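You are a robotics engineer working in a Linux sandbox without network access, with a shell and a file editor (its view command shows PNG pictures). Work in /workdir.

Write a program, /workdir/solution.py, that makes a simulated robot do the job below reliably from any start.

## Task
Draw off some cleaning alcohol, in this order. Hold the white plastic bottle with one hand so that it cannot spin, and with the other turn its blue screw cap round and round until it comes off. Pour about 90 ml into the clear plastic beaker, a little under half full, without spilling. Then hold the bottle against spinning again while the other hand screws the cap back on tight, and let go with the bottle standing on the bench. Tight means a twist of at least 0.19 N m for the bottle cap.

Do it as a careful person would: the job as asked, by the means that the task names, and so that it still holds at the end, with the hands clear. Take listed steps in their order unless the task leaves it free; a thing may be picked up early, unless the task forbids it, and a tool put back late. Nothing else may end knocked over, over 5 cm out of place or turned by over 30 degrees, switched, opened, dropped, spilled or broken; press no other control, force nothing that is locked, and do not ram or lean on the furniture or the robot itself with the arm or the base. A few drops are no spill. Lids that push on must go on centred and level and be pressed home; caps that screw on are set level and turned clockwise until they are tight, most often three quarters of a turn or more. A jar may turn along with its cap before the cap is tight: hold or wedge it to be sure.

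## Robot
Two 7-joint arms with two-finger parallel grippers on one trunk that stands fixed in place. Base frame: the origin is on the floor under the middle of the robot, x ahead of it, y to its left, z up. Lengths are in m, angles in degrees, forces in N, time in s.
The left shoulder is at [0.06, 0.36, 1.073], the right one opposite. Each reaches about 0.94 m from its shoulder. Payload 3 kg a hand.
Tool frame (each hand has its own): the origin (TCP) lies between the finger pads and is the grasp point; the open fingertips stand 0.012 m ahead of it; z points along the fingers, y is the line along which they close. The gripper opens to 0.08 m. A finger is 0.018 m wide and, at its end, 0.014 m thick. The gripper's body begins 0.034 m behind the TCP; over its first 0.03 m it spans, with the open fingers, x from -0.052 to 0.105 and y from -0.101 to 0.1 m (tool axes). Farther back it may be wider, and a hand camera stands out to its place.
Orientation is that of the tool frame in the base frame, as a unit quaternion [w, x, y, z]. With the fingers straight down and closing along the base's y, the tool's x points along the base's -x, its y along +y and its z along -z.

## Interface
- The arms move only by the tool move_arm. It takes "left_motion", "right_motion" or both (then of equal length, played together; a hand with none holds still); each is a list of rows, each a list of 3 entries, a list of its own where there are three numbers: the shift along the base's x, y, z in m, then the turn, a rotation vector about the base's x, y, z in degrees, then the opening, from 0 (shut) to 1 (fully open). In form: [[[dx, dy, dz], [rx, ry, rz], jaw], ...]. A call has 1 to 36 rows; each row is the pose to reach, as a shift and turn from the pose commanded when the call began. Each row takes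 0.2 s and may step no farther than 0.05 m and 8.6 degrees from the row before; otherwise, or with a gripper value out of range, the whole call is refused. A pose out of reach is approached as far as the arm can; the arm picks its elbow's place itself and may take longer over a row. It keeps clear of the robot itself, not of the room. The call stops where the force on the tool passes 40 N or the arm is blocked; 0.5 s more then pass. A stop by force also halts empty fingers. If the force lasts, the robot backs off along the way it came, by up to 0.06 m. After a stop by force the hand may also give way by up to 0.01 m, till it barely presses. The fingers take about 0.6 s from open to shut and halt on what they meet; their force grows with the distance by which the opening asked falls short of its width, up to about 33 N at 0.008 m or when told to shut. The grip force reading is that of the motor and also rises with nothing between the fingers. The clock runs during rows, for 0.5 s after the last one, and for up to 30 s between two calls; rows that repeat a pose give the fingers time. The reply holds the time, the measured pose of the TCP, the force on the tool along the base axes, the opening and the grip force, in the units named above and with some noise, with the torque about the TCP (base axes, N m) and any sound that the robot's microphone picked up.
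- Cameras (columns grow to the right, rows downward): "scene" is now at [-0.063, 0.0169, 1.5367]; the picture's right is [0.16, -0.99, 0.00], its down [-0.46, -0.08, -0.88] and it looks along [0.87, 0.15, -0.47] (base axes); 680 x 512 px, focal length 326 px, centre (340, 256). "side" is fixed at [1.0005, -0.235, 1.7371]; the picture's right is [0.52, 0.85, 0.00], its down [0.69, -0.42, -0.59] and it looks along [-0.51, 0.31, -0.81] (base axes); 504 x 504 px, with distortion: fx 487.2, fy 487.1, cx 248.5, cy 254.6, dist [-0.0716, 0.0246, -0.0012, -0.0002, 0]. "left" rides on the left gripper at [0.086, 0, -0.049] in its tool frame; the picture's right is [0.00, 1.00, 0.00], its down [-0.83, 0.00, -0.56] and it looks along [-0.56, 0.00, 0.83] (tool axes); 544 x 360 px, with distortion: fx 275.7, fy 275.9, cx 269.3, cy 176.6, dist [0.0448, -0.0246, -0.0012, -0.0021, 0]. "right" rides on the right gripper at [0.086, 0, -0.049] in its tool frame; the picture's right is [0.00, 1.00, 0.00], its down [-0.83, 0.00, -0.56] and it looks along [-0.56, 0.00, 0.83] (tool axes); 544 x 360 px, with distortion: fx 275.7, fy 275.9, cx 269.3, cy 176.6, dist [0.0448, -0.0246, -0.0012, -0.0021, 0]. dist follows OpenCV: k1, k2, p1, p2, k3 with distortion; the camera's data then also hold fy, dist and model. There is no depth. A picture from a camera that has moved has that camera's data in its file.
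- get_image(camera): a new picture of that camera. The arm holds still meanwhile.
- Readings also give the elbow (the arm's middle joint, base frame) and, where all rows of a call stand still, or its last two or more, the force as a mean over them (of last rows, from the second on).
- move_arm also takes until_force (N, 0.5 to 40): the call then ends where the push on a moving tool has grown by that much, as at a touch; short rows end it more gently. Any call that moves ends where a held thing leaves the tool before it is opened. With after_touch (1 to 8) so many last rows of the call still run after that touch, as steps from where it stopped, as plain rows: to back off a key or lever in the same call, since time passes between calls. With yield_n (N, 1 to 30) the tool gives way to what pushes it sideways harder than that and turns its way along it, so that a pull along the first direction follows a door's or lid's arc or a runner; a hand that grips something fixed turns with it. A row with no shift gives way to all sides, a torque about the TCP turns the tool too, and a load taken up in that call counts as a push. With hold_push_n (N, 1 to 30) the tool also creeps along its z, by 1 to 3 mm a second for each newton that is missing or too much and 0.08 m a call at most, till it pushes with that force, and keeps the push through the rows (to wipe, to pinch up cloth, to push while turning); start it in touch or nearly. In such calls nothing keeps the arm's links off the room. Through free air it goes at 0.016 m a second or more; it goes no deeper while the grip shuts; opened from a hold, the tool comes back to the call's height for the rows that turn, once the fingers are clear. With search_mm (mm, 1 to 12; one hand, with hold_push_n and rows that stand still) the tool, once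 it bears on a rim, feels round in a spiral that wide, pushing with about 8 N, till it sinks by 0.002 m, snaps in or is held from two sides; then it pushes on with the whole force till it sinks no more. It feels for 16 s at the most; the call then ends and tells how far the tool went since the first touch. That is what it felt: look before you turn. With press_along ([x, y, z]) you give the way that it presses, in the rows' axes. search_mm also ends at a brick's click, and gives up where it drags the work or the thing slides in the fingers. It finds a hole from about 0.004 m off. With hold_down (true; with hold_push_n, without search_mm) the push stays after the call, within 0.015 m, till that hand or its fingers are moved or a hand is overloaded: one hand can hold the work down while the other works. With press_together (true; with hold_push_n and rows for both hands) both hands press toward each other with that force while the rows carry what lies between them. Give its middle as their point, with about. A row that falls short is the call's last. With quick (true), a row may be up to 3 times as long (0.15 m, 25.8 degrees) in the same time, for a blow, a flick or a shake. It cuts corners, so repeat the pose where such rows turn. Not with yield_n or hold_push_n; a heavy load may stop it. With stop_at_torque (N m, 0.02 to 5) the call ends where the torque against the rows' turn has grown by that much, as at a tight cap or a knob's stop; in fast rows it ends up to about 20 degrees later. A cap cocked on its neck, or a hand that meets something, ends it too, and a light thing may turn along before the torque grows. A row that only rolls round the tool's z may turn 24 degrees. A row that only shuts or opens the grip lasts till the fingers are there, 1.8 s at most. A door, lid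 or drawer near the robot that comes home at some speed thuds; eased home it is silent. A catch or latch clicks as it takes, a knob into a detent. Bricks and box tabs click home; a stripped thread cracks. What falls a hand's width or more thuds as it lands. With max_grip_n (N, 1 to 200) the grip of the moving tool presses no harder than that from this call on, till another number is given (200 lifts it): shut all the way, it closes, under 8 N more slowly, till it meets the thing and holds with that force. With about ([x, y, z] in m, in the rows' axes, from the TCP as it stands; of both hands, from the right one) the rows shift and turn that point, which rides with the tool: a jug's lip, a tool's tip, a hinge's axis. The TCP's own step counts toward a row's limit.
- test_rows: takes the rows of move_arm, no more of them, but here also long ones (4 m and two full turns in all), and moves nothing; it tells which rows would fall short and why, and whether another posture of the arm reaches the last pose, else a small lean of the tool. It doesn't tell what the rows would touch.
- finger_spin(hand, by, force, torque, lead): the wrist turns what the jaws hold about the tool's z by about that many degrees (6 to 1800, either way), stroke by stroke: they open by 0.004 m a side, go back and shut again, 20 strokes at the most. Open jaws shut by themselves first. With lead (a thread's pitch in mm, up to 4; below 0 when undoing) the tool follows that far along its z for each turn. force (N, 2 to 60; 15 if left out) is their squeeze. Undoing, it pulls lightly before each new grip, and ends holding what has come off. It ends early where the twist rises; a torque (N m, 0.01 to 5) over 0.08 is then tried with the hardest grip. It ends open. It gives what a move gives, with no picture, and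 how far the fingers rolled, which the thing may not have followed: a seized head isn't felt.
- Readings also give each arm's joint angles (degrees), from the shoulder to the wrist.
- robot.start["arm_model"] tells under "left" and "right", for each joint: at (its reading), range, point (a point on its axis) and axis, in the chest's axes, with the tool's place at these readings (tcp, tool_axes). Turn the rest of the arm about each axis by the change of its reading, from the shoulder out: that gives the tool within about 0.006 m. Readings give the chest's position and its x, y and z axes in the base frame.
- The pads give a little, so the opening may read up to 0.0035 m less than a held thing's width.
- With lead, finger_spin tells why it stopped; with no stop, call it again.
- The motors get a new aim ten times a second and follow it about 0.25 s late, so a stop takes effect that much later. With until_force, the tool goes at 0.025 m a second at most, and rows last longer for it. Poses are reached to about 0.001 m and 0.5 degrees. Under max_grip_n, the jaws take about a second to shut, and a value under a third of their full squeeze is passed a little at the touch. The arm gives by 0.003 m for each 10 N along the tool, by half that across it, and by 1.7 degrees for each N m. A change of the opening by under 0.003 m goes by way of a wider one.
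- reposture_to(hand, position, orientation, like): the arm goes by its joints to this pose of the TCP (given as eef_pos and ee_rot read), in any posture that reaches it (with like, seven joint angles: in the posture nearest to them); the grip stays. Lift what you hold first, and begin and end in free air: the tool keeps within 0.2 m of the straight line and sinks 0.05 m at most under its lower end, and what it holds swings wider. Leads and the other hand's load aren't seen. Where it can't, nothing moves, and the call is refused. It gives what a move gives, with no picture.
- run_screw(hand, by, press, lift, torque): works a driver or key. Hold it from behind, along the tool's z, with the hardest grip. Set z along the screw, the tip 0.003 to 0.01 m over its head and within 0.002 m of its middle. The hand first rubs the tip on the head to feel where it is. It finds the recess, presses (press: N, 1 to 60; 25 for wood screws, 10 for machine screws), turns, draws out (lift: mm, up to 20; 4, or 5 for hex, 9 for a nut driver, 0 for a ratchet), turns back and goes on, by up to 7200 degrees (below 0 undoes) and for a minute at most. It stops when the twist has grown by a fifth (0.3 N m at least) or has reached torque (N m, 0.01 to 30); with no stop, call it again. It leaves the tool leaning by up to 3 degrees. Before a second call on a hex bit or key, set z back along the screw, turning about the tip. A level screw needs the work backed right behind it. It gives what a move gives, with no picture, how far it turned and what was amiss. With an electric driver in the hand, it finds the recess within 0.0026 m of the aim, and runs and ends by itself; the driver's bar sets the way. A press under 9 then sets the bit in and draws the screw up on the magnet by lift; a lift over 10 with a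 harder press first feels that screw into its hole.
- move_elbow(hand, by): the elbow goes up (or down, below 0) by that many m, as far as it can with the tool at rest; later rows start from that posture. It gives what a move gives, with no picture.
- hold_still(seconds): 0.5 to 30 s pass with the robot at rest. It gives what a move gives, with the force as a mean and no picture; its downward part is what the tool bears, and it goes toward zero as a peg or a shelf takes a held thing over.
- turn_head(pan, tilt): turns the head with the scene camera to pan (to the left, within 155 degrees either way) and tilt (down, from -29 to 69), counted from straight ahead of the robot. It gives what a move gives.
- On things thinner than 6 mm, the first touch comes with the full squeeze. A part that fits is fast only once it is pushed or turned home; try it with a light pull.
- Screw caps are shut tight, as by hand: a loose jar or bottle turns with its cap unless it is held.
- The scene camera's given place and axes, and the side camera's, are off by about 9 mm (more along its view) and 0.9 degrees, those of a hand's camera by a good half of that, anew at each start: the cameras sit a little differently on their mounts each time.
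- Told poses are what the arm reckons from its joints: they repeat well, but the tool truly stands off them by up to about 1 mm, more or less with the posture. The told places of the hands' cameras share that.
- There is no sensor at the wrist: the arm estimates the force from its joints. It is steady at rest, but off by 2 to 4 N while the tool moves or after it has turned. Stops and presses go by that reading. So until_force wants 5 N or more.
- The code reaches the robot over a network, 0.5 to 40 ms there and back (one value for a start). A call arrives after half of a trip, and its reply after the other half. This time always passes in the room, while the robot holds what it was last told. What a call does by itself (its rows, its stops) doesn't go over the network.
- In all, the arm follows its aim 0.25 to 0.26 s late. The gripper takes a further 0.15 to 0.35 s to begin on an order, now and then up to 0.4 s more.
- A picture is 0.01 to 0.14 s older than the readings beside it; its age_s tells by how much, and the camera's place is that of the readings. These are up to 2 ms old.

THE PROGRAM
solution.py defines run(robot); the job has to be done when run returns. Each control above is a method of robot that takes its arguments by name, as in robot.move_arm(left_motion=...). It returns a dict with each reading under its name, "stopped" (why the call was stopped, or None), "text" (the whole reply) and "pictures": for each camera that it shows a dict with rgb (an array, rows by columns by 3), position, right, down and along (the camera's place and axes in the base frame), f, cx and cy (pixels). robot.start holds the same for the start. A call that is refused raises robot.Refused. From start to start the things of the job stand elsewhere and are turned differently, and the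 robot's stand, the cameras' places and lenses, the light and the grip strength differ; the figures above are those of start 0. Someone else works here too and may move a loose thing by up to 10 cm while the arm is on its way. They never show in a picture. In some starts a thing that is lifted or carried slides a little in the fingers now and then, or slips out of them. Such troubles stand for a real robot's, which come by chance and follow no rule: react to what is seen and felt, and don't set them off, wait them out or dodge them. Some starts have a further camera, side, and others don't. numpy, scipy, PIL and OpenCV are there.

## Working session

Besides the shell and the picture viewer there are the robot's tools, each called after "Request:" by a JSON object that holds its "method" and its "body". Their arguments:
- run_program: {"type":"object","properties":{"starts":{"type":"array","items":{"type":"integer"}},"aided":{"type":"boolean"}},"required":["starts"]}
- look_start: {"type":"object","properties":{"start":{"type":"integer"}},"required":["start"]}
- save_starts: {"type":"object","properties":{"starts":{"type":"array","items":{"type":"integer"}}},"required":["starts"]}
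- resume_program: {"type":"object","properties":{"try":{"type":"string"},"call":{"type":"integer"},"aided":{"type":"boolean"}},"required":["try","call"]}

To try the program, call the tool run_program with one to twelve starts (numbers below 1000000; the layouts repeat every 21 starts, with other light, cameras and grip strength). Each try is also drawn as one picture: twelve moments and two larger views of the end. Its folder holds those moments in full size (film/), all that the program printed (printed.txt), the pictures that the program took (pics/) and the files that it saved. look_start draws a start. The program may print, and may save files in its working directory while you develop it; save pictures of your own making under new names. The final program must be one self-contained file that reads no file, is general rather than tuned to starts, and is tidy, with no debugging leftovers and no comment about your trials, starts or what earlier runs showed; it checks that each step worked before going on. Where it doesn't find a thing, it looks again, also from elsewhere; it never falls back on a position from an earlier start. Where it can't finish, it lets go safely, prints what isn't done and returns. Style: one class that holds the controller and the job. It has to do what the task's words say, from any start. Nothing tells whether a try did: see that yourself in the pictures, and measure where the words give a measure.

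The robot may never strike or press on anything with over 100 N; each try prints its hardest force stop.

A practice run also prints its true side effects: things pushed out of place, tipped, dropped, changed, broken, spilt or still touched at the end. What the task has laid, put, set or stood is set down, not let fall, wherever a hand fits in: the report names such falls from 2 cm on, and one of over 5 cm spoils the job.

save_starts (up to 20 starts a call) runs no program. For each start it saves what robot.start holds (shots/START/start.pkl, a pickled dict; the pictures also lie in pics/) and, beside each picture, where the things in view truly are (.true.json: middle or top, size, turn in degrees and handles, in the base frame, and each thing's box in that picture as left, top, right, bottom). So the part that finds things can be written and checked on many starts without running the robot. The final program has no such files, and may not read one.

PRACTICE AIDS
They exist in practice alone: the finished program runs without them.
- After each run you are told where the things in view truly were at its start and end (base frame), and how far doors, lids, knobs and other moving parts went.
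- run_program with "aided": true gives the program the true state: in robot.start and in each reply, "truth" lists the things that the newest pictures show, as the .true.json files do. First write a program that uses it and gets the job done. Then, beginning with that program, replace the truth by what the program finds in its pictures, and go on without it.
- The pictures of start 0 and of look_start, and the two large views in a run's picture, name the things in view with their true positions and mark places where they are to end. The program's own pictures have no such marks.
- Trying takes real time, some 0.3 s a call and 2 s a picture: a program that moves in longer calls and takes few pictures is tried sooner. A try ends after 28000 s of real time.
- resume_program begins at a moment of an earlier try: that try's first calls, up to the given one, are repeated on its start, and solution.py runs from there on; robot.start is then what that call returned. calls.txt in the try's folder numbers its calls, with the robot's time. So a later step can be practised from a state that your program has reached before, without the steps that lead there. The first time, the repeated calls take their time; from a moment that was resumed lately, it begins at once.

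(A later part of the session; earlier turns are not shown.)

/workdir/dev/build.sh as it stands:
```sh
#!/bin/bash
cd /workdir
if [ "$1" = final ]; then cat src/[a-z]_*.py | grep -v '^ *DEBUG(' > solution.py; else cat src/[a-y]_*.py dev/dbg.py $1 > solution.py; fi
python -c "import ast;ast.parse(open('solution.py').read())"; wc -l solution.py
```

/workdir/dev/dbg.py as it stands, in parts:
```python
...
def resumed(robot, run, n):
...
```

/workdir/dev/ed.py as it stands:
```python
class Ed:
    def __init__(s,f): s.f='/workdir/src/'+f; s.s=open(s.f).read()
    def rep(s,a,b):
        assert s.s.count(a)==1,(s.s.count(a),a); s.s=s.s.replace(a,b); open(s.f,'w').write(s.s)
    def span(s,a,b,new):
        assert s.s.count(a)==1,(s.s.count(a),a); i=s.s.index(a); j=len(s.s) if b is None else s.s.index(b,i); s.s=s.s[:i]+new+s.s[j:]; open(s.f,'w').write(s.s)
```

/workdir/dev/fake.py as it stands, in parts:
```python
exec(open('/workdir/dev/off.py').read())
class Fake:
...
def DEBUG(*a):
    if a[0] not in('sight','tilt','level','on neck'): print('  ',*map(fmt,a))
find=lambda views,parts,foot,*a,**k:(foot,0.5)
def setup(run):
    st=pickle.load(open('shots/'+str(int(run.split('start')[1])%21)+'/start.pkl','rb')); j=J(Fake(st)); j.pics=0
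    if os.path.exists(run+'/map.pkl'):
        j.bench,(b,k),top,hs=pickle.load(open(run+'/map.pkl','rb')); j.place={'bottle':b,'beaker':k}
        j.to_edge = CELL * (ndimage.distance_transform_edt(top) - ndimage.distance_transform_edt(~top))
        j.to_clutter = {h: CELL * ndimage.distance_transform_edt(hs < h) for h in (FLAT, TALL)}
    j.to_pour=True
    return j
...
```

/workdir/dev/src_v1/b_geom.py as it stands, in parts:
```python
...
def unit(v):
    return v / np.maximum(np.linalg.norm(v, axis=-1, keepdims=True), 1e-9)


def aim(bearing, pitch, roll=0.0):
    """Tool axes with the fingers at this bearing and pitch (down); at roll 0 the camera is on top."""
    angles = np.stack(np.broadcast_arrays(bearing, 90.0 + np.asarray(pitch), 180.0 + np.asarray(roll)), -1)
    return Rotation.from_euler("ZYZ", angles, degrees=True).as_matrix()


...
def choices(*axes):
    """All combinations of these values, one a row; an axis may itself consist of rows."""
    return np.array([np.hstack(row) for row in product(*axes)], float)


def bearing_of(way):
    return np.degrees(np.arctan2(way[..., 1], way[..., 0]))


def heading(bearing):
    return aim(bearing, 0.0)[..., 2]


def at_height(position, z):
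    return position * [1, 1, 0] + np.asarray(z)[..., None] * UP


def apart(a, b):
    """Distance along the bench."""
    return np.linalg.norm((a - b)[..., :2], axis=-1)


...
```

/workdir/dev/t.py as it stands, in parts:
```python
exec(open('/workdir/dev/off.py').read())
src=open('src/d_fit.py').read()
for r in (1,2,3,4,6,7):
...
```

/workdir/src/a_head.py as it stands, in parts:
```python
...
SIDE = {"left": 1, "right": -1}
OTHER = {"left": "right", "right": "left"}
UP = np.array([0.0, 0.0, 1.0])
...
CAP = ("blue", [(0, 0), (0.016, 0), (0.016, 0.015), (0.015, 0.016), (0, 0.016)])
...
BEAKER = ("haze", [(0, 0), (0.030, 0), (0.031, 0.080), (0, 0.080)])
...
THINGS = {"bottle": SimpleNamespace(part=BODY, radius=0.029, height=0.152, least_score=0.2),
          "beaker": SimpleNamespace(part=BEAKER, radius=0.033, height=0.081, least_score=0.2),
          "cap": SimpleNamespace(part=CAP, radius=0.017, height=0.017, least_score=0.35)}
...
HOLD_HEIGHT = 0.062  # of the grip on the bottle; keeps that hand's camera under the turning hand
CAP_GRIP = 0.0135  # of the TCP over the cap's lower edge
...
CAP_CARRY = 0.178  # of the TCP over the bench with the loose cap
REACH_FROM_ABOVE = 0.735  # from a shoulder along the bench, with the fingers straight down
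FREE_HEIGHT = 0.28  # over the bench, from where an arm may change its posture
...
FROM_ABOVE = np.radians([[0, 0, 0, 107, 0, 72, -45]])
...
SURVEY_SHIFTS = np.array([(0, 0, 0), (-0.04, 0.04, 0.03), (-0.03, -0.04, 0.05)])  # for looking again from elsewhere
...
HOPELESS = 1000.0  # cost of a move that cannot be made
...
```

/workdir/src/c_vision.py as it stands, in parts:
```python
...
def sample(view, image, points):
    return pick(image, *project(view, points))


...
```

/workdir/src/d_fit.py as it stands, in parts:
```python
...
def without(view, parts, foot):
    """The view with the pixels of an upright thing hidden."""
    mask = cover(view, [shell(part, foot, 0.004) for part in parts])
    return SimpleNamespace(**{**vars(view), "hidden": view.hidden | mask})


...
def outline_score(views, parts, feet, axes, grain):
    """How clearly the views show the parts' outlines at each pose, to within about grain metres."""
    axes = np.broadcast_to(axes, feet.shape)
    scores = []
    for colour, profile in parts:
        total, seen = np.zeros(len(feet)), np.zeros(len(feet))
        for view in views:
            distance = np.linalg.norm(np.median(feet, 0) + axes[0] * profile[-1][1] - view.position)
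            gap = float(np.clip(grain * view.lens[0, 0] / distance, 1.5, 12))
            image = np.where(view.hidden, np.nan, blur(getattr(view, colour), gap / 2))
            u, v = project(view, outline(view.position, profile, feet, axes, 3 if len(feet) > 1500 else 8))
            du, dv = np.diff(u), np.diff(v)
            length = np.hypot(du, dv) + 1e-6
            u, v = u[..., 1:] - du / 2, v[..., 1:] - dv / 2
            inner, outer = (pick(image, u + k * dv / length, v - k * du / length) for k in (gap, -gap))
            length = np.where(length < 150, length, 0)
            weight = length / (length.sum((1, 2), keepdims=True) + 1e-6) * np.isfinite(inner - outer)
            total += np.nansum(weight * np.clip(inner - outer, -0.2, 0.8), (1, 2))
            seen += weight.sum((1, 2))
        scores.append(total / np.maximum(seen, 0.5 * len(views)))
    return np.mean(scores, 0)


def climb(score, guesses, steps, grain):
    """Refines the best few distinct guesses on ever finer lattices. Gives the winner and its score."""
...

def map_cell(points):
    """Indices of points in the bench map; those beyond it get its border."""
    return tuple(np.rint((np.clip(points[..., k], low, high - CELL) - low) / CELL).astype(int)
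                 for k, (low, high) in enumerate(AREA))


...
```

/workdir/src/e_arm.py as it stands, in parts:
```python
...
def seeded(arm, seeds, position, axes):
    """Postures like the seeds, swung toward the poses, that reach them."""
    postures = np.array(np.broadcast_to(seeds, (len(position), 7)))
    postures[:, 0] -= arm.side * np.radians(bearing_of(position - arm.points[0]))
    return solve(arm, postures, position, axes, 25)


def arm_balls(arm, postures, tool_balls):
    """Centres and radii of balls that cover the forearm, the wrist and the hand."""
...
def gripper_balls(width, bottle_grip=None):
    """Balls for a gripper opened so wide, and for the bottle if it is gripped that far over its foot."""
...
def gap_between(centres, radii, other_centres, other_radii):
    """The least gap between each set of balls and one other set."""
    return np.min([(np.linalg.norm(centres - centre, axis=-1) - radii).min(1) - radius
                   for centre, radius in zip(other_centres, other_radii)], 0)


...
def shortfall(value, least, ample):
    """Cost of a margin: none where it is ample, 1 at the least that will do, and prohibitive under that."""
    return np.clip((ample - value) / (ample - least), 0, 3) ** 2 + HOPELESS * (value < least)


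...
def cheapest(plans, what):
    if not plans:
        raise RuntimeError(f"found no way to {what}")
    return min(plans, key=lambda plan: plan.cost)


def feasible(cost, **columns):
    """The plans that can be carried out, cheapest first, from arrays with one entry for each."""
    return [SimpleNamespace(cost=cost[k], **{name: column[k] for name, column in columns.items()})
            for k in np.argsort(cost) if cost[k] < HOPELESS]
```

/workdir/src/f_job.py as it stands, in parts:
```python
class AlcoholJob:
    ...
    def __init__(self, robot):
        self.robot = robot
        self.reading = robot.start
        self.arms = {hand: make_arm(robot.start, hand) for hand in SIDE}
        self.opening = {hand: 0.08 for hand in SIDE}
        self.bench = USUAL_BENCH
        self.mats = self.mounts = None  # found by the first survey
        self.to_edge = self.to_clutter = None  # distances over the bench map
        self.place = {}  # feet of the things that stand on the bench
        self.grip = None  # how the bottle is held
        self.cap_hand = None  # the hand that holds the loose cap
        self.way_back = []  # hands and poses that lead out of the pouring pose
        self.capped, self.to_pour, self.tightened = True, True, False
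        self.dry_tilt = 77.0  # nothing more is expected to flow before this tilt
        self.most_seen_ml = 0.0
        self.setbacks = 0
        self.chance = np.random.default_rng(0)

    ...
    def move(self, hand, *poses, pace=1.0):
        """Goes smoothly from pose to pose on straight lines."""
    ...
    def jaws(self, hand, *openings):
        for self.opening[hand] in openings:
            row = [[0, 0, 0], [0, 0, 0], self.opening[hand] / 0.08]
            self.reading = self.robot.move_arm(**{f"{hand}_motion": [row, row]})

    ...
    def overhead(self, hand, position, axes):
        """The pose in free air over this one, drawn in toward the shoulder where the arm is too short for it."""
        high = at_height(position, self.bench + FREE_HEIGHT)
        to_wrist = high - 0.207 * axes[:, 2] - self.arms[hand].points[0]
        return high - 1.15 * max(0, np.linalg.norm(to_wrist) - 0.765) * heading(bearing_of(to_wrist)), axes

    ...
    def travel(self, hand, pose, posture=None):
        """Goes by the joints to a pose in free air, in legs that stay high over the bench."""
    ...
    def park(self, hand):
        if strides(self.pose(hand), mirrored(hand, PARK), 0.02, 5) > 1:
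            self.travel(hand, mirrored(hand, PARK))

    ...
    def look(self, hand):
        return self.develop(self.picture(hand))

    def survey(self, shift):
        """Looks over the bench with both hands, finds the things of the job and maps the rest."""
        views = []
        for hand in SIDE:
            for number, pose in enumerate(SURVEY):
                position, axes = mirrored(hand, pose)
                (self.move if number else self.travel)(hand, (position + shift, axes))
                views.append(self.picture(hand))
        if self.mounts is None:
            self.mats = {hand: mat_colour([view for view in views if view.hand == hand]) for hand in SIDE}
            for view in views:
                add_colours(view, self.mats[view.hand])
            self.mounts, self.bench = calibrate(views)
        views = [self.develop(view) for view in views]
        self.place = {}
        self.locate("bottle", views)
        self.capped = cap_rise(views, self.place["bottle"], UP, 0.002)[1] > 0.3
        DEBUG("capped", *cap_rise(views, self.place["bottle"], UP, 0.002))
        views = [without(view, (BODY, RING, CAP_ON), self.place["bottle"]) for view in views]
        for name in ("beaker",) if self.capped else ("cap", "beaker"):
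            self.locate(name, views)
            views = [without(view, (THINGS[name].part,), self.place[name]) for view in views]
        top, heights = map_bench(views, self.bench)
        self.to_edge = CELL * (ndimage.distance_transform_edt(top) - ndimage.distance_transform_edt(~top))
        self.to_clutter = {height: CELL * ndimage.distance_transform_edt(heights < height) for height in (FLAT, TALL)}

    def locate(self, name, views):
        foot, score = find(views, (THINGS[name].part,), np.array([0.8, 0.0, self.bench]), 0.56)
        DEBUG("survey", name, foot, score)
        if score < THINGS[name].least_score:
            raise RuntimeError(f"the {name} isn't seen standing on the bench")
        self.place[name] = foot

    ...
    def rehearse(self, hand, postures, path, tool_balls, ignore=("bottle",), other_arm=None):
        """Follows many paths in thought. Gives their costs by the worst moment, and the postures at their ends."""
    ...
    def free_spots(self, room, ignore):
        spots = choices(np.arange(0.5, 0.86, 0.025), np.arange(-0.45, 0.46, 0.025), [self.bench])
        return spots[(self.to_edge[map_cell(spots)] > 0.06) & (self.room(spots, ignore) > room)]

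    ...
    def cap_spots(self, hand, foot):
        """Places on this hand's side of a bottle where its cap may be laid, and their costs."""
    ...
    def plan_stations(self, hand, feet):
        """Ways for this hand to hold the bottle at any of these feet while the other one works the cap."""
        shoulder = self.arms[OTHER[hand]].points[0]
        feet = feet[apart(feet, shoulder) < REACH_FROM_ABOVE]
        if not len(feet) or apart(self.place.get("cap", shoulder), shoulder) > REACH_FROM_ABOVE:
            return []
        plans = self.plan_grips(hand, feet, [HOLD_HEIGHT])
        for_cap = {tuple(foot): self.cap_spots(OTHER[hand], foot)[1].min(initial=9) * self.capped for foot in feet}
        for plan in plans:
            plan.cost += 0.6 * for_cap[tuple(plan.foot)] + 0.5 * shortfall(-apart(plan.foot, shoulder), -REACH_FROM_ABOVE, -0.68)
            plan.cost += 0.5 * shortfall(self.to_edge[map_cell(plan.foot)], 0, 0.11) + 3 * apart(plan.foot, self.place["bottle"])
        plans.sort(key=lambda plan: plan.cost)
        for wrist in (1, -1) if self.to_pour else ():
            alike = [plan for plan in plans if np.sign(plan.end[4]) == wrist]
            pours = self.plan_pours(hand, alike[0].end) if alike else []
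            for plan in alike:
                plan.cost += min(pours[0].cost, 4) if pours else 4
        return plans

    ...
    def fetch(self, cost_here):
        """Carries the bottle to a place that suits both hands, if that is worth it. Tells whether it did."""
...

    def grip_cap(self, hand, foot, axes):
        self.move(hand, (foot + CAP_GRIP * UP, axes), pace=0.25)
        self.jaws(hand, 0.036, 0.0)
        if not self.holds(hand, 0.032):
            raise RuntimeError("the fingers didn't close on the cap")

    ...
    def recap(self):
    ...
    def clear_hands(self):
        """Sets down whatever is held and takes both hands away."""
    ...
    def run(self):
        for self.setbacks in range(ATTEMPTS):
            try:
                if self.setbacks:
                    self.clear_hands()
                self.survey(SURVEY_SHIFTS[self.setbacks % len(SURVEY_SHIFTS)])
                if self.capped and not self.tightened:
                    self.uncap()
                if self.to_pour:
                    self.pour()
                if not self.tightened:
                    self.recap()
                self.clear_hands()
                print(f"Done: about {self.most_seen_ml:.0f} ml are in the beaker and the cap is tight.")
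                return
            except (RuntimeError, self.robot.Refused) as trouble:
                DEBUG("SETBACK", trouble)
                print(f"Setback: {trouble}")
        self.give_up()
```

```bash
cd /workdir && cp -r src dev/src_v2 && cat > dev/p.py <<'E'
import sys; sys.path.insert(0,'/workdir/dev')
from ed import Ed
e=Ed('d_fit.py')
e.rep("0.5 * len(views)","0.5 * min(len(views), 6)")
e.rep('''def map_cell(points):''','''def hollowness(views, centre, way):
    """Above 0 if the cap's end that faces this way shows a bright rim round a darker hollow; 0 if it isn't seen."""
    across = Rotation.from_rotvec(np.outer(np.radians(np.arange(0, 360, 10)), way)).apply(heading(bearing_of(way) + 90))
    end, signs = centre + 0.008 * way, []
    for view in views:
        rim, inside = (sample(view, np.where(view.hidden, np.nan, view.log[..., 2]), end + r * across) for r in (0.0147, 0.01))
        if unit(view.position - end) @ way > 0.4 and np.isfinite(rim - inside).mean() > 0.7:
            signs.append(np.nanmedian(rim - inside) - 0.08)
    return sum(signs)


def cap_attitude(views, foot):
    """The foot of a loose cap that lies about here, on an end or on its side, and the way its open end faces."""
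    def on_side(lies, grain):
        ways = heading(lies[:, 2])
        return outline_score(views, (CAP,), at_height(lies, foot[2] + 0.016) - 0.008 * ways, ways, grain)

    near = np.arange(-0.015, 0.0151, 0.003)
    lie, side_fit = climb(on_side, choices(foot[0] + near, foot[1] + near, np.arange(0, 180, 15)), [0.003, 0.003, 15], 0.003)
    flat, flat_fit = find(views, (CAP,), foot, 0.02)
    DEBUG("attitude", flat, flat_fit, lie, side_fit)
    foot, axis, half = (flat, UP, 0.008) if flat_fit > side_fit else (at_height(lie, foot[2]), heading(lie[2]), 0.016)
    DEBUG("hollow", [hollowness(views, foot + half * UP, way) for way in (axis, -axis)])
    return foot, max((-axis, axis), key=lambda way: hollowness(views, foot + half * UP, way))


def map_cell(points):''')
e=Ed('a_head.py')
e.rep('''REACH_FROM_ABOVE =''','''TIP_HEIGHT = 0.018  # of the TCP over the bench for tipping a fallen cap over
REACH_FROM_ABOVE =''')
e=Ed('f_job.py')
e.rep('''        self.way_back = []  #''','''        self.cap_faces = -UP  # the way of its open end
        self.way_back = []  #''')
e.rep('''        for name in ("beaker",) if self.capped else ("cap", "beaker"):
            self.locate(name, views)
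            views = [without(view, (THINGS[name].part,), self.place[name]) for view in views]
''','''        self.cap_faces = -UP
        if not self.capped:
            self.locate("cap", views)
            self.place["cap"], self.cap_faces = cap_attitude(views, self.place["cap"])
            views = [without(view, (CAP,), self.place["cap"]) for view in views]
        self.locate("beaker", views)
        views = [without(view, (BEAKER,), self.place["beaker"]) for view in views]
''')
e.rep('''    def grip_cap(self, hand, foot, axes):''','''    def tip_path(self, foot, style):
        """Down to a fallen cap, and over with it. The style tells the fingers' bearing and pitch before and after."""
        bearing, pitch, last_bearing, last_pitch = np.moveaxis(style, -1, 0)
        first, last = aim(bearing, pitch), aim(last_bearing, last_pitch)
        stages = [(0.18, aim(bearing, 90.0)), (0.04, first), (0, first), (0.012, first), (0.016, aim(bearing, 90.0)),
                  (0.016, aim(last_bearing, 90.0)), (0.016, last), (0.002, last), (0.06, last), (0.18, aim(last_bearing, 75.0))]
        return [(foot + np.multiply.outer(TIP_HEIGHT + rise + 0 * bearing, UP), axes) for rise, axes in stages]

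    def plan_tips(self, hand):
        """Ways to tip the fallen cap from its top onto its side, or from its side onto its open end."""
        if self.cap_faces[2] > 0.5:
            style = choices(np.arange(-180, 180, 20), [115], np.arange(-90, 91, 45), [32])
        else:
            style = choices([bearing_of(-self.cap_faces)], (115, 103, 90), np.arange(-150, 151, 30), [32])
        extra = np.abs(style[:, 2]) / 300 + (115 - style[:, 1]) / 30
        style[:, 2] += style[:, 0]
        path = self.tip_path(self.place["cap"], style)
        plans = []
        for seed in FROM_ABOVE + np.radians(np.outer((-60, 120), np.eye(7)[6])):
            start = seeded(self.arms[hand], seed, *path[0])
            cost, _ = self.rehearse(hand, start, path, gripper_balls(0.05), ("cap",))
            plans += feasible(cost + extra, hand=[hand] * len(cost), style=style, start=start)
        return plans

    def tip_cap(self, plan):
        hand = plan.hand
        DEBUG("tip", plan, self.cap_faces)
        self.park(OTHER[hand])
        above, near = self.tip_path(self.place["cap"], plan.style)[:2]
        self.travel(hand, self.overhead(hand, *above), plan.start)
        self.opening[hand] = 0.05
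        self.move(hand, above, near, pace=0.7)
        foot, faces = cap_attitude([self.look(hand)], self.place["cap"])
        if faces @ self.cap_faces < 0.9:
            raise RuntimeError("the cap doesn't lie as it was thought to")
        path = self.tip_path(foot, plan.style)
        self.grip_cap(hand, path[2][0] - CAP_GRIP * UP, path[2][1])
        self.move(hand, *path[3:8], pace=0.5)
        self.jaws(hand, 0.034, 0.038, 0.05)
        self.move(hand, *path[8:], pace=0.5)
        ahead = heading(plan.style[2])
        self.place["cap"], self.cap_faces = (foot + 0.01 * ahead, -ahead) if faces[2] > 0.5 else (foot, -UP)

    def right_cap(self):
        """Turns a fallen cap the right way up, as far as there is room for it."""
        while self.cap_faces[2] > -0.5:
            plans = [plan for hand in SIDE for plan in self.plan_tips(hand)]
            if not plans:
                break
            self.tip_cap(cheapest(plans, "tip the cap"))
        self.opening = {hand: 0.08 for hand in SIDE}

    def grip_cap(self, hand, foot, axes):''')
E
python dev/p.py; cat > dev/x5.py <<'E'

def run(robot):
    j=resumed(robot,'023_start6',280); j.to_pour=False; j.cap_hand=None; j.grip=None; j.setbacks=1; j.cap_faces=-UP
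    try:
        j.survey(SURVEY_SHIFTS[0])
        j.tip_cap(cheapest([plan for hand in SIDE for plan in j.plan_tips(hand)],'tip'))
        j.clear_hands()
        j.survey(SURVEY_SHIFTS[1])
        j.right_cap()
        j.clear_hands()
    except Exception as e:
        DEBUG('CRASH',traceback.format_exc()); print('CRASH',repr(e))
    pickle.dump({k:v for k,v in vars(j).items() if k not in('robot','reading')},open('job.pkl','wb'))
E
dev/build.sh dev/x5.py; dev/lg.sh 023_start6 269 281 160; sed -n 272,282p runs/023_start6/calls.txt; cat dev/fake.py
```

```text
1405 solution.py
  #269 reposture_to left travel<park<clear_hands t 469.5 [.4198,.4003,1.2499] F [-5.0,7.2,-3.0] w .0794 B=[.671,.122,.976]/0 C=[.691,.323,.91]/180
  #270 right jaws<let_go<clear_hands t 470.9 [.6707,.1223,.9653] F [-.9,-.4,-1.1] w .0597 B=[.673,.12,.976]/0 C=[.691,.323,.91]/180
  #271 right jaws<let_go<clear_hands t 471.9 [.6707,.1223,.9653] F [-.8,-.4,-1.2] w .0637 B=[.673,.12,.976]/0 C=[.691,.323,.91]/180
  #272 right jaws<let_go<clear_hands t 473.2 [.6707,.1223,.9653] F [-.7,-.2,-.9] w .0797 B=[.673,.12,.976]/0 C=[.691,.323,.91]/180
  #273 right move<let_go<clear_hands t 476.0 [.5862,.1326,.9654] F [2.0,-1.0,.1] w .0797 B=[.673,.12,.976]/0 C=[.691,.323,.91]/180
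  #274 pic right let_go<clear_hands B=[.673,.12,.976]/0 C=[.691,.323,.91]/180
  #275 right move<rise<let_go t 479.0 [.5857,.1327,1.1838] F [-1.3,-1.1,-.2] w .0797 B=[.673,.12,.976]/0 C=[.691,.323,.91]/180
confirm bottle [.6696 .1206 .9034] .4355
  #276 reposture_to right travel<park<clear_hands t 480.9 [.6244,-.1496,1.2105] F [.6,1.1,-.9] w .0797 B=[.673,.12,.976]/0 C=[.691,.323,.91]/180
  #277 reposture_to right travel<park<clear_hands t 483.3 [.5306,-.3444,1.2251] F [-2.5,-1.7,-.5] w .0797 B=[.673,.12,.976]/0 C=[.691,.323,.91]/180
  #278 reposture_to right travel<park<clear_hands t 484.9 [.4202,-.3994,1.2498] F [-1.9,1.1,-2.9] w .0797 B=[.673,.12,.976]/0 C=[.691,.323,.91]/180
  #279 reposture_to left travel<survey t 487.5 [.4897,.1811,1.2698] F [-5.0,5.8,-2.9] w .0794 B=[.673,.12,.976]/0 C=[.691,.323,.91]/180
  #280 pic left picture<survey B=[.673,.12,.976]/0 C=[.691,.323,.91]/180
  #281 left move<survey t 491.4 [.5898,.1185,1.2602] F [-8.1,9.1,-3.9] w .0794 B=[.673,.12,.976]/0 C=[.691,.323,.91]/180
272 473.2 s move_arm
273 476.0 s move_arm
274 476.0 s get_image
275 479.0 s move_arm
276 480.9 s reposture_to
277 483.3 s reposture_to
278 484.9 s reposture_to
279 487.5 s reposture_to
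280 487.5 s get_image
281 491.4 s move_arm
282 492.4 s move_arm
exec(open('/workdir/dev/off.py').read())
class Fake:
    class Refused(Exception): pass
    def __init__(s,st):
        s.start=st; s.arm={h:make_arm(st,h) for h in SIDE}; s.q={h:np.radians([st[h+'_joint angles']]) for h in SIDE}; s.t=0; s.n=0
    def out(s,stop=None):
        o={'stopped':stop}; s.n+=1
        for h in SIDE:
            p,R=forward(s.arm[h],s.q[h])[:2]
            o[h+'_eef_pos']=p[0]; o[h+'_ee_rot']=np.roll(Rotation.from_matrix(R[0]).as_quat(),1); o[h+'_joint angles']=np.degrees(s.q[h][0]); o[h+'_gripper_width']=0.08
        return o
    def move_arm(s,left_motion=None,right_motion=None,**kw):
        h='left' if left_motion else 'right'; p,R=forward(s.arm[h],s.q[h])[:2]; lp,lr=np.zeros(3),np.eye(3)
        for d,r,j in left_motion or right_motion:
            M=Rotation.from_rotvec(r,degrees=True).as_matrix()
            if np.linalg.norm(d-lp)>0.05 or np.degrees(np.linalg.norm(turn_between(lr,M)))>(8.6 if np.linalg.norm(d-lp)>1e-6 else 24): raise s.Refused('row')
            lp,lr=np.array(d),M
            s.q[h]=solve(s.arm[h],s.q[h],p+d,M@R,5); s.t+=0.2
        s.t+=0.5
        return s.out('touch' if 'until_force' in kw else None)
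    def reposture_to(s,hand,position,orientation,like):
        q=solve(s.arm[hand],np.radians([like]),np.array(position),Rotation.from_quat(np.roll(orientation,-1)).as_matrix(),10)
        qs=s.q[hand]+(q-s.q[hand])*np.linspace(0,1,12)[:,None]; c,r=arm_balls(s.arm[hand],qs,gripper_balls(.08))
        low=(c[...,2]-r)[c[...,0]>0.5].min(initial=9)-0.902; oc,orr=arm_balls(s.arm[OTHER[hand]],s.q[OTHER[hand]],HAND_BALLS)
        g=gap_between(c,r,oc[0],orr).min()
        if low<0.175 or g<0.02: DEBUG('  !repost',hand,round(low,3),round(g,3),np.degrees(s.q[hand][0]).round(),np.degrees(q[0]).round())
        s.q[hand]=q; s.t+=3; return s.out()
    def hold_still(s,seconds): s.t+=seconds; return s.out()
    def finger_spin(s,hand,by,**kw):
        s.q[hand][0,6]=np.radians(np.random.uniform(-195,100)); s.t+=25; return s.out('it has come off' if by<0 else 'torque asked')
class J(AlcoholJob):
    def holds(s,*a): return True
    def look(s,h): s.pics+=1
    def confirm(s,*a,**k): pass
    def cap_off_seat(s): return 0
    def see_in_hand(s,h,parts,g): s.pics+=1; return upright_lie(s.grip.height) if len(parts)>1 else CAP_LIE
    def poured_ml(s,h):
        s.pics+=1; s.most_seen_ml=max(s.most_seen_ml,(np.degrees(np.arccos(s.pose(s.grip.hand)[1][2,0]))-82.3)*9.7); return s.most_seen_ml
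def fmt(x):
    if isinstance(x,SimpleNamespace): return ' '.join(f"{k}={np.degrees(v).round().astype(int).tolist() if k=='end' else np.round(v,2 if k in('cost','foot','position') else 3 if k in('lift','height') else 0) if not isinstance(v,str) else v}" for k,v in vars(x).items() if k not in('axes','start','path'))
    return round(float(x),2) if isinstance(x,float) else x
def DEBUG(*a):
    if a[0] not in('sight','tilt','level','on neck'): print('  ',*map(fmt,a))
find=lambda views,parts,foot,*a,**k:(foot,0.5)
def setup(run):
    st=pickle.load(open('shots/'+str(int(run.split('start')[1])%21)+'/start.pkl','rb')); j=J(Fake(st)); j.pics=0
    if os.path.exists(run+'/map.pkl'):
        j.bench,(b,k),top,hs=pickle.load(open(run+'/map.pkl','rb')); j.place={'bottle':b,'beaker':k}
        j.to_edge = CELL * (ndimage.distance_transform_edt(top) - ndimage.distance_transform_edt(~top))
        j.to_clutter = {h: CELL * ndimage.distance_transform_edt(hs < h) for h in (FLAT, TALL)}
    j.to_pour=True
    return j
np.random.seed(1)
if __name__=='__main__':
  for run in sorted(glob.glob('runs/015_*')):
    if len(sys.argv)>1 and run.split('start')[1] not in sys.argv[1:]: continue
    j=setup(run); print(run,j.place); t=time.time()
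    try: j.uncap(); j.pour(); j.recap(); j.clear_hands()
    except RuntimeError as e: print('   FAIL',e)
    print('   cpu',round(time.time()-t),'sim',round(j.robot.t),'calls',j.robot.n,'pics',j.pics)
```

```bash
cd /workdir && cat > dev/t.py <<'E'
__name__='x'
exec(open('/workdir/dev/fake.py').read())
rng=np.random.default_rng(0)
for run in sorted(glob.glob('runs/015_*'))[:8]:
    j=setup(run)
    if not j.place: continue
    for h in SIDE: j.park(h)
    j.place['bottle']=np.array([.7,.1,j.bench])
    sp=j.free_spots(.03,()); sp=sp[(apart(sp,j.place['bottle'])<.28)&(sp[:,1]>.08)]
    j.place['cap']=sp[rng.integers(len(sp))]; j.cap_faces=UP if rng.random()<.4 else heading(rng.uniform(0,360))
    cap_attitude=lambda v,f:(f,j.cap_faces)
    print(run,j.place['cap'],j.cap_faces); t=time.time()
    try: j.right_cap()
    except RuntimeError as e: print('FAIL',e)
    print('  ->',j.cap_faces,round(time.time()-t))
E
python dev/t.py
```

```text
runs/015_start0 [0.8   0.3   0.902] [0. 0. 1.]
  -> [0. 0. 1.] 1
runs/015_start1 [0.775 0.25  0.902] [0. 0. 1.]
   tip cost=0.7 hand=left style=[-160.  115.  -70.   32.] [0. 0. 1.]
  -> [-0.342  0.94  -0.   ] 4
runs/015_start11 [0.625 0.275 0.903] [ 0.853 -0.521  0.   ]
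   tip cost=0.46 hand=left style=[149. 115. 209.  32.] [ 0.853 -0.521  0.   ]
  -> [-0. -0. -1.] 2
runs/015_start12 [0.675 0.2   0.901] [-0.128 -0.992  0.   ]
  -> [-0.128 -0.992  0.   ] 1
runs/015_start16 [0.775 0.15  0.902] [ 0.402 -0.916  0.   ]
  -> [ 0.402 -0.916  0.   ] 1
runs/015_start2 [0.75  0.2   0.902] [0. 0. 1.]
  -> [0. 0. 1.] 1
runs/015_start29 [0.75  0.25  0.901] [0. 0. 1.]
   tip cost=2.45 hand=left style=[-160.  115. -115.   32.] [0. 0. 1.]
  -> [ 0.423  0.906 -0.   ] 3
runs/015_start3 [0.825 0.325 0.901] [ 0.45   0.893 -0.   ]
  -> [ 0.45   0.893 -0.   ] 1
```

```bash
cd /workdir && cat > dev/p.py <<'E'
import sys; sys.path.insert(0,'/workdir/dev')
from ed import Ed
e=Ed('f_job.py')
e.span('''    def tip_path(self, foot, style):''','''    def grip_cap(self, hand, foot, axes):''','''    def tip_path(self, first, last, lift):
        """Down to a fallen cap, over with it and away. Where it is taken and left is told as foot, bearing and pitch."""
        def stage(hold, rise, steepest=False):
            position = at_height(hold[..., :3], hold[..., 2] + TIP_HEIGHT + rise)
            return position, aim(hold[..., 3], 90.0 if steepest else hold[..., 4])

        return [stage(first, 0.18, True), stage(first, 0.04), stage(first, 0), stage(first, 0.014), stage(first, lift, True),
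                stage(last, lift, True), stage(last, 0.016), stage(last, 0.001), stage(last, 0.06), stage(last, 0.18, True)]

    def plan_tips(self, hand, options):
        """The feasible ones among these arguments of tip_path."""
        first, last, lift = options[:, :5], options[:, 5:10], options[:, 10]
        path, plans = self.tip_path(first, last, lift), []
        for wrist in (-90, 90):
            start = seeded(self.arms[hand], FROM_ABOVE + np.radians(wrist) * np.eye(7)[6], *path[0])
            cost = self.rehearse(hand, start, path, gripper_balls(0.05), ("cap",))[0] + 8 * lift + 5 * apart(last[:, :3], self.place["cap"])
            plans += feasible(cost, hand=[hand] * len(cost), first=first, last=last, lift=lift, start=start)
        return sorted(plans, key=lambda plan: plan.cost)

    def plan_righting(self, hand):
        """Steps that bring the fallen cap to a roomy place and tip it over till its open end is down; else none."""
        spots, costs = self.cap_spots(hand, self.place["bottle"])
        places = choices(spots[costs < HOPELESS][::3], np.arange(-120, 121, 30)).reshape(-1, 4)
        options = np.array([[*place, 115, *place, 32, 0.016] for place in places])
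        for tip in self.plan_tips(hand, options)[:1] if len(options) else ():
            upturned = self.cap_faces[2] > 0.5
            bearings = np.arange(-180, 180, 20) if upturned else [bearing_of(-self.cap_faces)]
            options = choices([self.place["cap"]], bearings, [90], [tip.last[:4]], [90 if upturned else 32], (0.03, 0.16))
            for bring in self.plan_tips(hand, options)[:1]:
                return [bring, tip, tip] if upturned else [bring]
        return []

    def tip_cap(self, plan):
        hand = plan.hand
        DEBUG("tip", plan, self.cap_faces)
        self.park(OTHER[hand])
        above, near = self.tip_path(np.r_[self.place["cap"], plan.first[3:]], plan.last, plan.lift)[:2]
        self.travel(hand, self.overhead(hand, *above), plan.start)
        self.move(hand, above, near, pace=0.7)
        foot, faces = cap_attitude([self.look(hand)], self.place["cap"])
        if faces @ self.cap_faces < 0.9:
            raise RuntimeError("the cap doesn't lie as it was thought to")
        path = self.tip_path(np.r_[foot, plan.first[3:]], plan.last, plan.lift)
        self.jaws(hand, 0.05)
        self.grip_cap(hand, path[2][0] - CAP_GRIP * UP, path[2][1])
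        self.move(hand, *path[3:8], pace=0.5)
        self.jaws(hand, 0.034, 0.038, 0.05)
        self.move(hand, *path[8:], pace=0.5)
        self.jaws(hand, 0.08)
        turn = path[7][1] @ path[2][1].T
        self.place["cap"] = at_height(plan.last[:3] + turn @ UP * (0.008 - TIP_HEIGHT) * faces[2], self.bench)
        self.cap_faces = turn @ faces

    def right_cap(self):
        ways = [steps for hand in SIDE if (steps := self.plan_righting(hand))]
        if not ways:
            self.fetch(HOPELESS)
            raise RuntimeError("there was no room to turn the cap the right way up")
        for plan in min(ways, key=lambda steps: steps[0].cost + steps[-1].cost):
            self.tip_cap(plan)

''')
e.rep('''            plan.cost += 0.5 * shortfall(self.to_edge[map_cell(plan.foot)], 0, 0.11) + 3 * apart(plan.foot, self.place["bottle"])
''','''            plan.cost += 0.5 * shortfall(self.to_edge[map_cell(plan.foot)], 0, 0.11) + 3 * apart(plan.foot, self.place["bottle"])
        if plans and "cap" in self.place:
            holders = arm_balls(self.arms[hand], np.array([plan.end for plan in plans]), gripper_balls(0.058, HOLD_HEIGHT))
            over_cap = self.place["cap"] + np.outer([0.06, 0.1, 0.14, 0.2], UP), np.zeros(4)
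            for plan, gap in zip(plans, gap_between(*holders, *over_cap)):
                plan.cost += shortfall(gap, 0.07, 0.12)
        plans = [plan for plan in plans if plan.cost < HOPELESS]
''')
e.rep('''                if not self.tightened:
                    self.recap()''','''                if self.cap_faces[2] > -0.5:
                    self.right_cap()
                if not self.tightened:
                    self.recap()''')
E
python dev/p.py; time python dev/t.py
```

```text
runs/015_start0 [0.8   0.3   0.902] [0. 0. 1.]
   tip cost=0.93 hand=left first=[   1.    0.    1. -180.   90.] last=[   1.    0.    1. -120.   90.] lift=0.03 [0. 0. 1.]
   tip cost=0.96 hand=left first=[   1.    0.    1. -120.  115.] last=[   1.    0.    1. -120.   32.] lift=0.016 [-0. -0.  1.]
   tip cost=0.96 hand=left first=[   1.    0.    1. -120.  115.] last=[   1.    0.    1. -120.   32.] lift=0.016 [0.496 0.86  0.122]
  -> [ 0.121  0.21  -0.97 ] 4
runs/015_start1 [0.775 0.25  0.902] [0. 0. 1.]
   tip cost=0.64 hand=left first=[   1.    0.    1. -180.   90.] last=[   1.    0.    1. -120.   90.] lift=0.03 [0. 0. 1.]
   tip cost=0.84 hand=left first=[   1.    0.    1. -120.  115.] last=[   1.    0.    1. -120.   32.] lift=0.016 [-0. -0.  1.]
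   tip cost=0.84 hand=left first=[   1.    0.    1. -120.  115.] last=[   1.    0.    1. -120.   32.] lift=0.016 [0.496 0.86  0.122]
  -> [ 0.121  0.21  -0.97 ] 4
runs/015_start11 [0.625 0.275 0.903] [ 0.853 -0.521  0.   ]
   tip cost=0.25 hand=left first=[  1.   0.   1. 149.  90.] last=[ 1.  0.  1. 60. 32.] lift=0.03 [ 0.853 -0.521  0.   ]
  -> [-0.265 -0.459 -0.848] 3
runs/015_start12 [0.675 0.2   0.901] [-0.128 -0.992  0.   ]
   tip cost=0.95 hand=left first=[ 1.  0.  1. 83. 90.] last=[   1.    0.    1. -120.   32.] lift=0.03 [-0.128 -0.992  0.   ]
  -> [ 0.265  0.459 -0.848] 2
runs/015_start16 [0.775 0.15  0.902] [ 0.402 -0.916  0.   ]
FAIL there was no room to turn the cap the right way up
  -> [ 0.402 -0.916  0.   ] 2
runs/015_start2 [0.75  0.2   0.902] [0. 0. 1.]
   tip cost=0.86 hand=left first=[   1.    0.    1. -160.   90.] last=[   1.    0.    1. -120.   90.] lift=0.03 [0. 0. 1.]
   tip cost=0.89 hand=left first=[   1.    0.    1. -120.  115.] last=[   1.    0.    1. -120.   32.] lift=0.016 [-0. -0.  1.]
   tip cost=0.89 hand=left first=[   1.    0.    1. -120.  115.] last=[   1.    0.    1. -120.   32.] lift=0.016 [0.496 0.86  0.122]
  -> [ 0.121  0.21  -0.97 ] 3
runs/015_start29 [0.75  0.25  0.901] [0. 0. 1.]
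   tip cost=0.59 hand=left first=[  1.   0.   1. 120.  90.] last=[   1.    0.    1. -120.   90.] lift=0.03 [0. 0. 1.]
   tip cost=0.8 hand=left first=[   1.    0.    1. -120.  115.] last=[   1.    0.    1. -120.   32.] lift=0.016 [-0. -0.  1.]
   tip cost=0.8 hand=left first=[   1.    0.    1. -120.  115.] last=[   1.    0.    1. -120.   32.] lift=0.016 [0.496 0.86  0.122]
  -> [ 0.121  0.21  -0.97 ] 3
runs/015_start3 [0.825 0.325 0.901] [ 0.45   0.893 -0.   ]
FAIL there was no room to turn the cap the right way up
  -> [ 0.45   0.893 -0.   ] 2
real	0m24.951s
user	0m21.630s
sys	0m0.137s
```

```bash
cd /workdir && cat > dev/p.py <<'E'
import sys; sys.path.insert(0,'/workdir/dev')
from ed import Ed
e=Ed('f_job.py')
e.span('''        def stage(hold, rise, steepest=False):''','''    def plan_tips(self, hand, options):''','''        over = np.concatenate([last[..., :4], first[..., 4:]], -1)
        stages = [(first, 0.12), (first, 0.04), (first, 0), (first, lift), (over, lift), (last, 0.016), (last, 0.001), (last, 0.12)]
        return [(at_height(hold[..., :3], self.bench + TIP_HEIGHT + rise), aim(hold[..., 3], hold[..., 4])) for hold, rise in stages]

''')
e.span('''    def plan_righting(self, hand):''','''    def tip_cap(self, plan):''','''    def plan_righting(self, hand):
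        """Steps that bring the fallen cap to a roomy place and tip it over till its open end is down; else none."""
        spots, costs = self.cap_spots(hand, self.place["bottle"])
        options = np.array([[*place, 115, *place, 32, 0.016] for place in choices(spots[costs < HOPELESS][::3], range(-120, 121, 30))])
        for tip in self.plan_tips(hand, options)[:1] if len(options) else ():
            if abs(self.cap_faces[2]) < 0.5:
                holds = [(bearing_of(-self.cap_faces), pitch, 32) for pitch in (100, 80)]
            else:
                holds = [(bearing, pitch, pitch) for bearing in range(-180, 180, 20) for pitch in (90, 55)]
            options = [[*self.place["cap"], bearing, pitch, *tip.last[:4], last_pitch, lift]
                       for bearing, pitch, last_pitch in holds for lift in (0.03, 0.16)]
            for bring in self.plan_tips(hand, np.array(options))[:1]:
                return [bring, tip, tip] if self.cap_faces[2] > 0.5 else [bring]
        return []

''')
e.rep("*path[3:8]","*path[3:7]"); e.rep("*path[8:]","path[7]"); e.rep("path[7][1] @ path[2][1].T","path[6][1] @ path[2][1].T")
e.rep('''    def right_cap(self):
''','''    def right_cap(self):
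        """Sees to it that the loose cap lies with its open end down and within reach from above."""
        if self.cap_faces[2] < -0.5 and min(apart(self.place["cap"], arm.points[0]) for arm in self.arms.values()) < REACH_FROM_ABOVE:
            return
''')
e.rep('''                if self.cap_faces[2] > -0.5:
                    self.right_cap()
                if not self.tightened:
''','''                if not self.tightened:
                    self.right_cap()
''')
E
python dev/p.py; python dev/t.py | cut -c1-150; cat > dev/x5.py <<'E'

def run(robot):
    j=resumed(robot,'023_start6',280); j.to_pour=False; j.cap_hand=None; j.grip=None; j.setbacks=1; j.cap_faces=-UP
    try:
        j.survey(SURVEY_SHIFTS[0])
        for plan in j.plan_righting('left')[:2]: j.tip_cap(plan)
        j.clear_hands()
        j.survey(SURVEY_SHIFTS[1])
        j.right_cap()
        j.clear_hands()
    except Exception as e:
        DEBUG('CRASH',traceback.format_exc()); print('CRASH',repr(e))
    pickle.dump({k:v for k,v in vars(j).items() if k not in('robot','reading')},open('job.pkl','wb'))
E
dev/build.sh dev/x5.py
```

```text
runs/015_start0 [0.8   0.3   0.902] [0. 0. 1.]
   tip cost=0.88 hand=left first=[   1.    0.    1. -180.   90.] last=[   1.    0.    1. -120.   90.] lift=0.03 [0. 0. 1.]
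   tip cost=0.96 hand=left first=[   1.    0.    1. -120.  115.] last=[   1.    0.    1. -120.   32.] lift=0.016 [-0. -0.  1.]
   tip cost=0.96 hand=left first=[   1.    0.    1. -120.  115.] last=[   1.    0.    1. -120.   32.] lift=0.016 [0.496 0.86  0.122]
  -> [ 0.121  0.21  -0.97 ] 5
runs/015_start1 [0.775 0.25  0.902] [0. 0. 1.]
   tip cost=0.64 hand=left first=[   1.    0.    1. -180.   90.] last=[   1.    0.    1. -120.   90.] lift=0.03 [0. 0. 1.]
   tip cost=0.84 hand=left first=[   1.    0.    1. -120.  115.] last=[   1.    0.    1. -120.   32.] lift=0.016 [-0. -0.  1.]
   tip cost=0.84 hand=left first=[   1.    0.    1. -120.  115.] last=[   1.    0.    1. -120.   32.] lift=0.016 [0.496 0.86  0.122]
  -> [ 0.121  0.21  -0.97 ] 4
runs/015_start11 [0.625 0.275 0.903] [ 0.853 -0.521  0.   ]
   tip cost=0.24 hand=left first=[  1.   0.   1. 149.  80.] last=[ 1.  0.  1. 60. 32.] lift=0.03 [ 0.853 -0.521  0.   ]
  -> [-0.335 -0.579 -0.743] 3
runs/015_start12 [0.675 0.2   0.901] [-0.128 -0.992  0.   ]
   tip cost=0.81 hand=left first=[  1.   0.   1.  83. 100.] last=[   1.    0.    1. -120.   32.] lift=0.03 [-0.128 -0.992  0.   ]
  -> [ 0.187  0.324 -0.927] 4
runs/015_start16 [0.775 0.15  0.902] [ 0.402 -0.916  0.   ]
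FAIL there was no room to turn the cap the right way up
  -> [ 0.402 -0.916  0.   ] 2
runs/015_start2 [0.75  0.2   0.902] [0. 0. 1.]
   tip cost=0.69 hand=left first=[  1.   0.   1. -60.  55.] last=[   1.    0.    1. -120.   55.] lift=0.03 [0. 0. 1.]
   tip cost=0.89 hand=left first=[   1.    0.    1. -120.  115.] last=[   1.    0.    1. -120.   32.] lift=0.016 [-0. -0.  1.]
   tip cost=0.89 hand=left first=[   1.    0.    1. -120.  115.] last=[   1.    0.    1. -120.   32.] lift=0.016 [0.496 0.86  0.122]
  -> [ 0.121  0.21  -0.97 ] 3
runs/015_start29 [0.75  0.25  0.901] [0. 0. 1.]
   tip cost=0.59 hand=left first=[  1.   0.   1. 120.  90.] last=[   1.    0.    1. -120.   90.] lift=0.03 [0. 0. 1.]
   tip cost=0.8 hand=left first=[   1.    0.    1. -120.  115.] last=[   1.    0.    1. -120.   32.] lift=0.016 [-0. -0.  1.]
   tip cost=0.8 hand=left first=[   1.    0.    1. -120.  115.] last=[   1.    0.    1. -120.   32.] lift=0.016 [0.496 0.86  0.122]
  -> [ 0.121  0.21  -0.97 ] 4
runs/015_start3 [0.825 0.325 0.901] [ 0.45   0.893 -0.   ]
FAIL there was no room to turn the cap the right way up
  -> [ 0.45   0.893 -0.   ] 1
1423 solution.py
```

Request:
{"method": "resume_program", "body": {"try": "023_start6", "call": 278, "aided": true}}

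```text
start 6: the program ran to its end; ended at 632 s after 85 calls; force stops 0; side effects: none; picture: runs/024_start6/film.png
truly, at the start (base frame, m): isopropanol bottle middle [0.669, 0.125, 0.976], turned 94.0 degrees; plastic beaker middle [0.765, 0.079, 0.942], turned -109.0 degrees; bottle cap middle [0.669, 0.125, 1.045], turned 94.0 degrees; parts scale tare button middle [0.712, -0.355, 0.921], slid to -0.0 (shut 0.0, open 0.002); parts scale middle [0.798, -0.3, 0.911], turned -90.0 degrees
truly, at the end (base frame, m): isopropanol bottle middle [0.673, 0.12, 0.976], turned 94.0 degrees; plastic beaker middle [0.765, 0.079, 0.942], turned -109.0 degrees; bottle cap middle [0.669, 0.294, 0.918], turned 150.0 degrees; parts scale middle [0.798, -0.3, 0.911], turned -90.0 degrees; parts scale tare button middle [0.712, -0.355, 0.921], slid to -0.0 (shut 0.0, open 0.002); safety goggles middle [0.998, 0.3, 0.939], turned -70.0 degrees
truly, parts that move: parts scale tare button slides from 0 (shut) to 2 (open) mm: -0 at the start, -0 to -0 on the way, -0 at the end; left rework bench drawer slides from 0 (shut) to 415 (open) mm: 0 at the start, 0 to 0 on the way, 0 at the end
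CRASH RuntimeError("the cap isn't seen standing on the bench")
```

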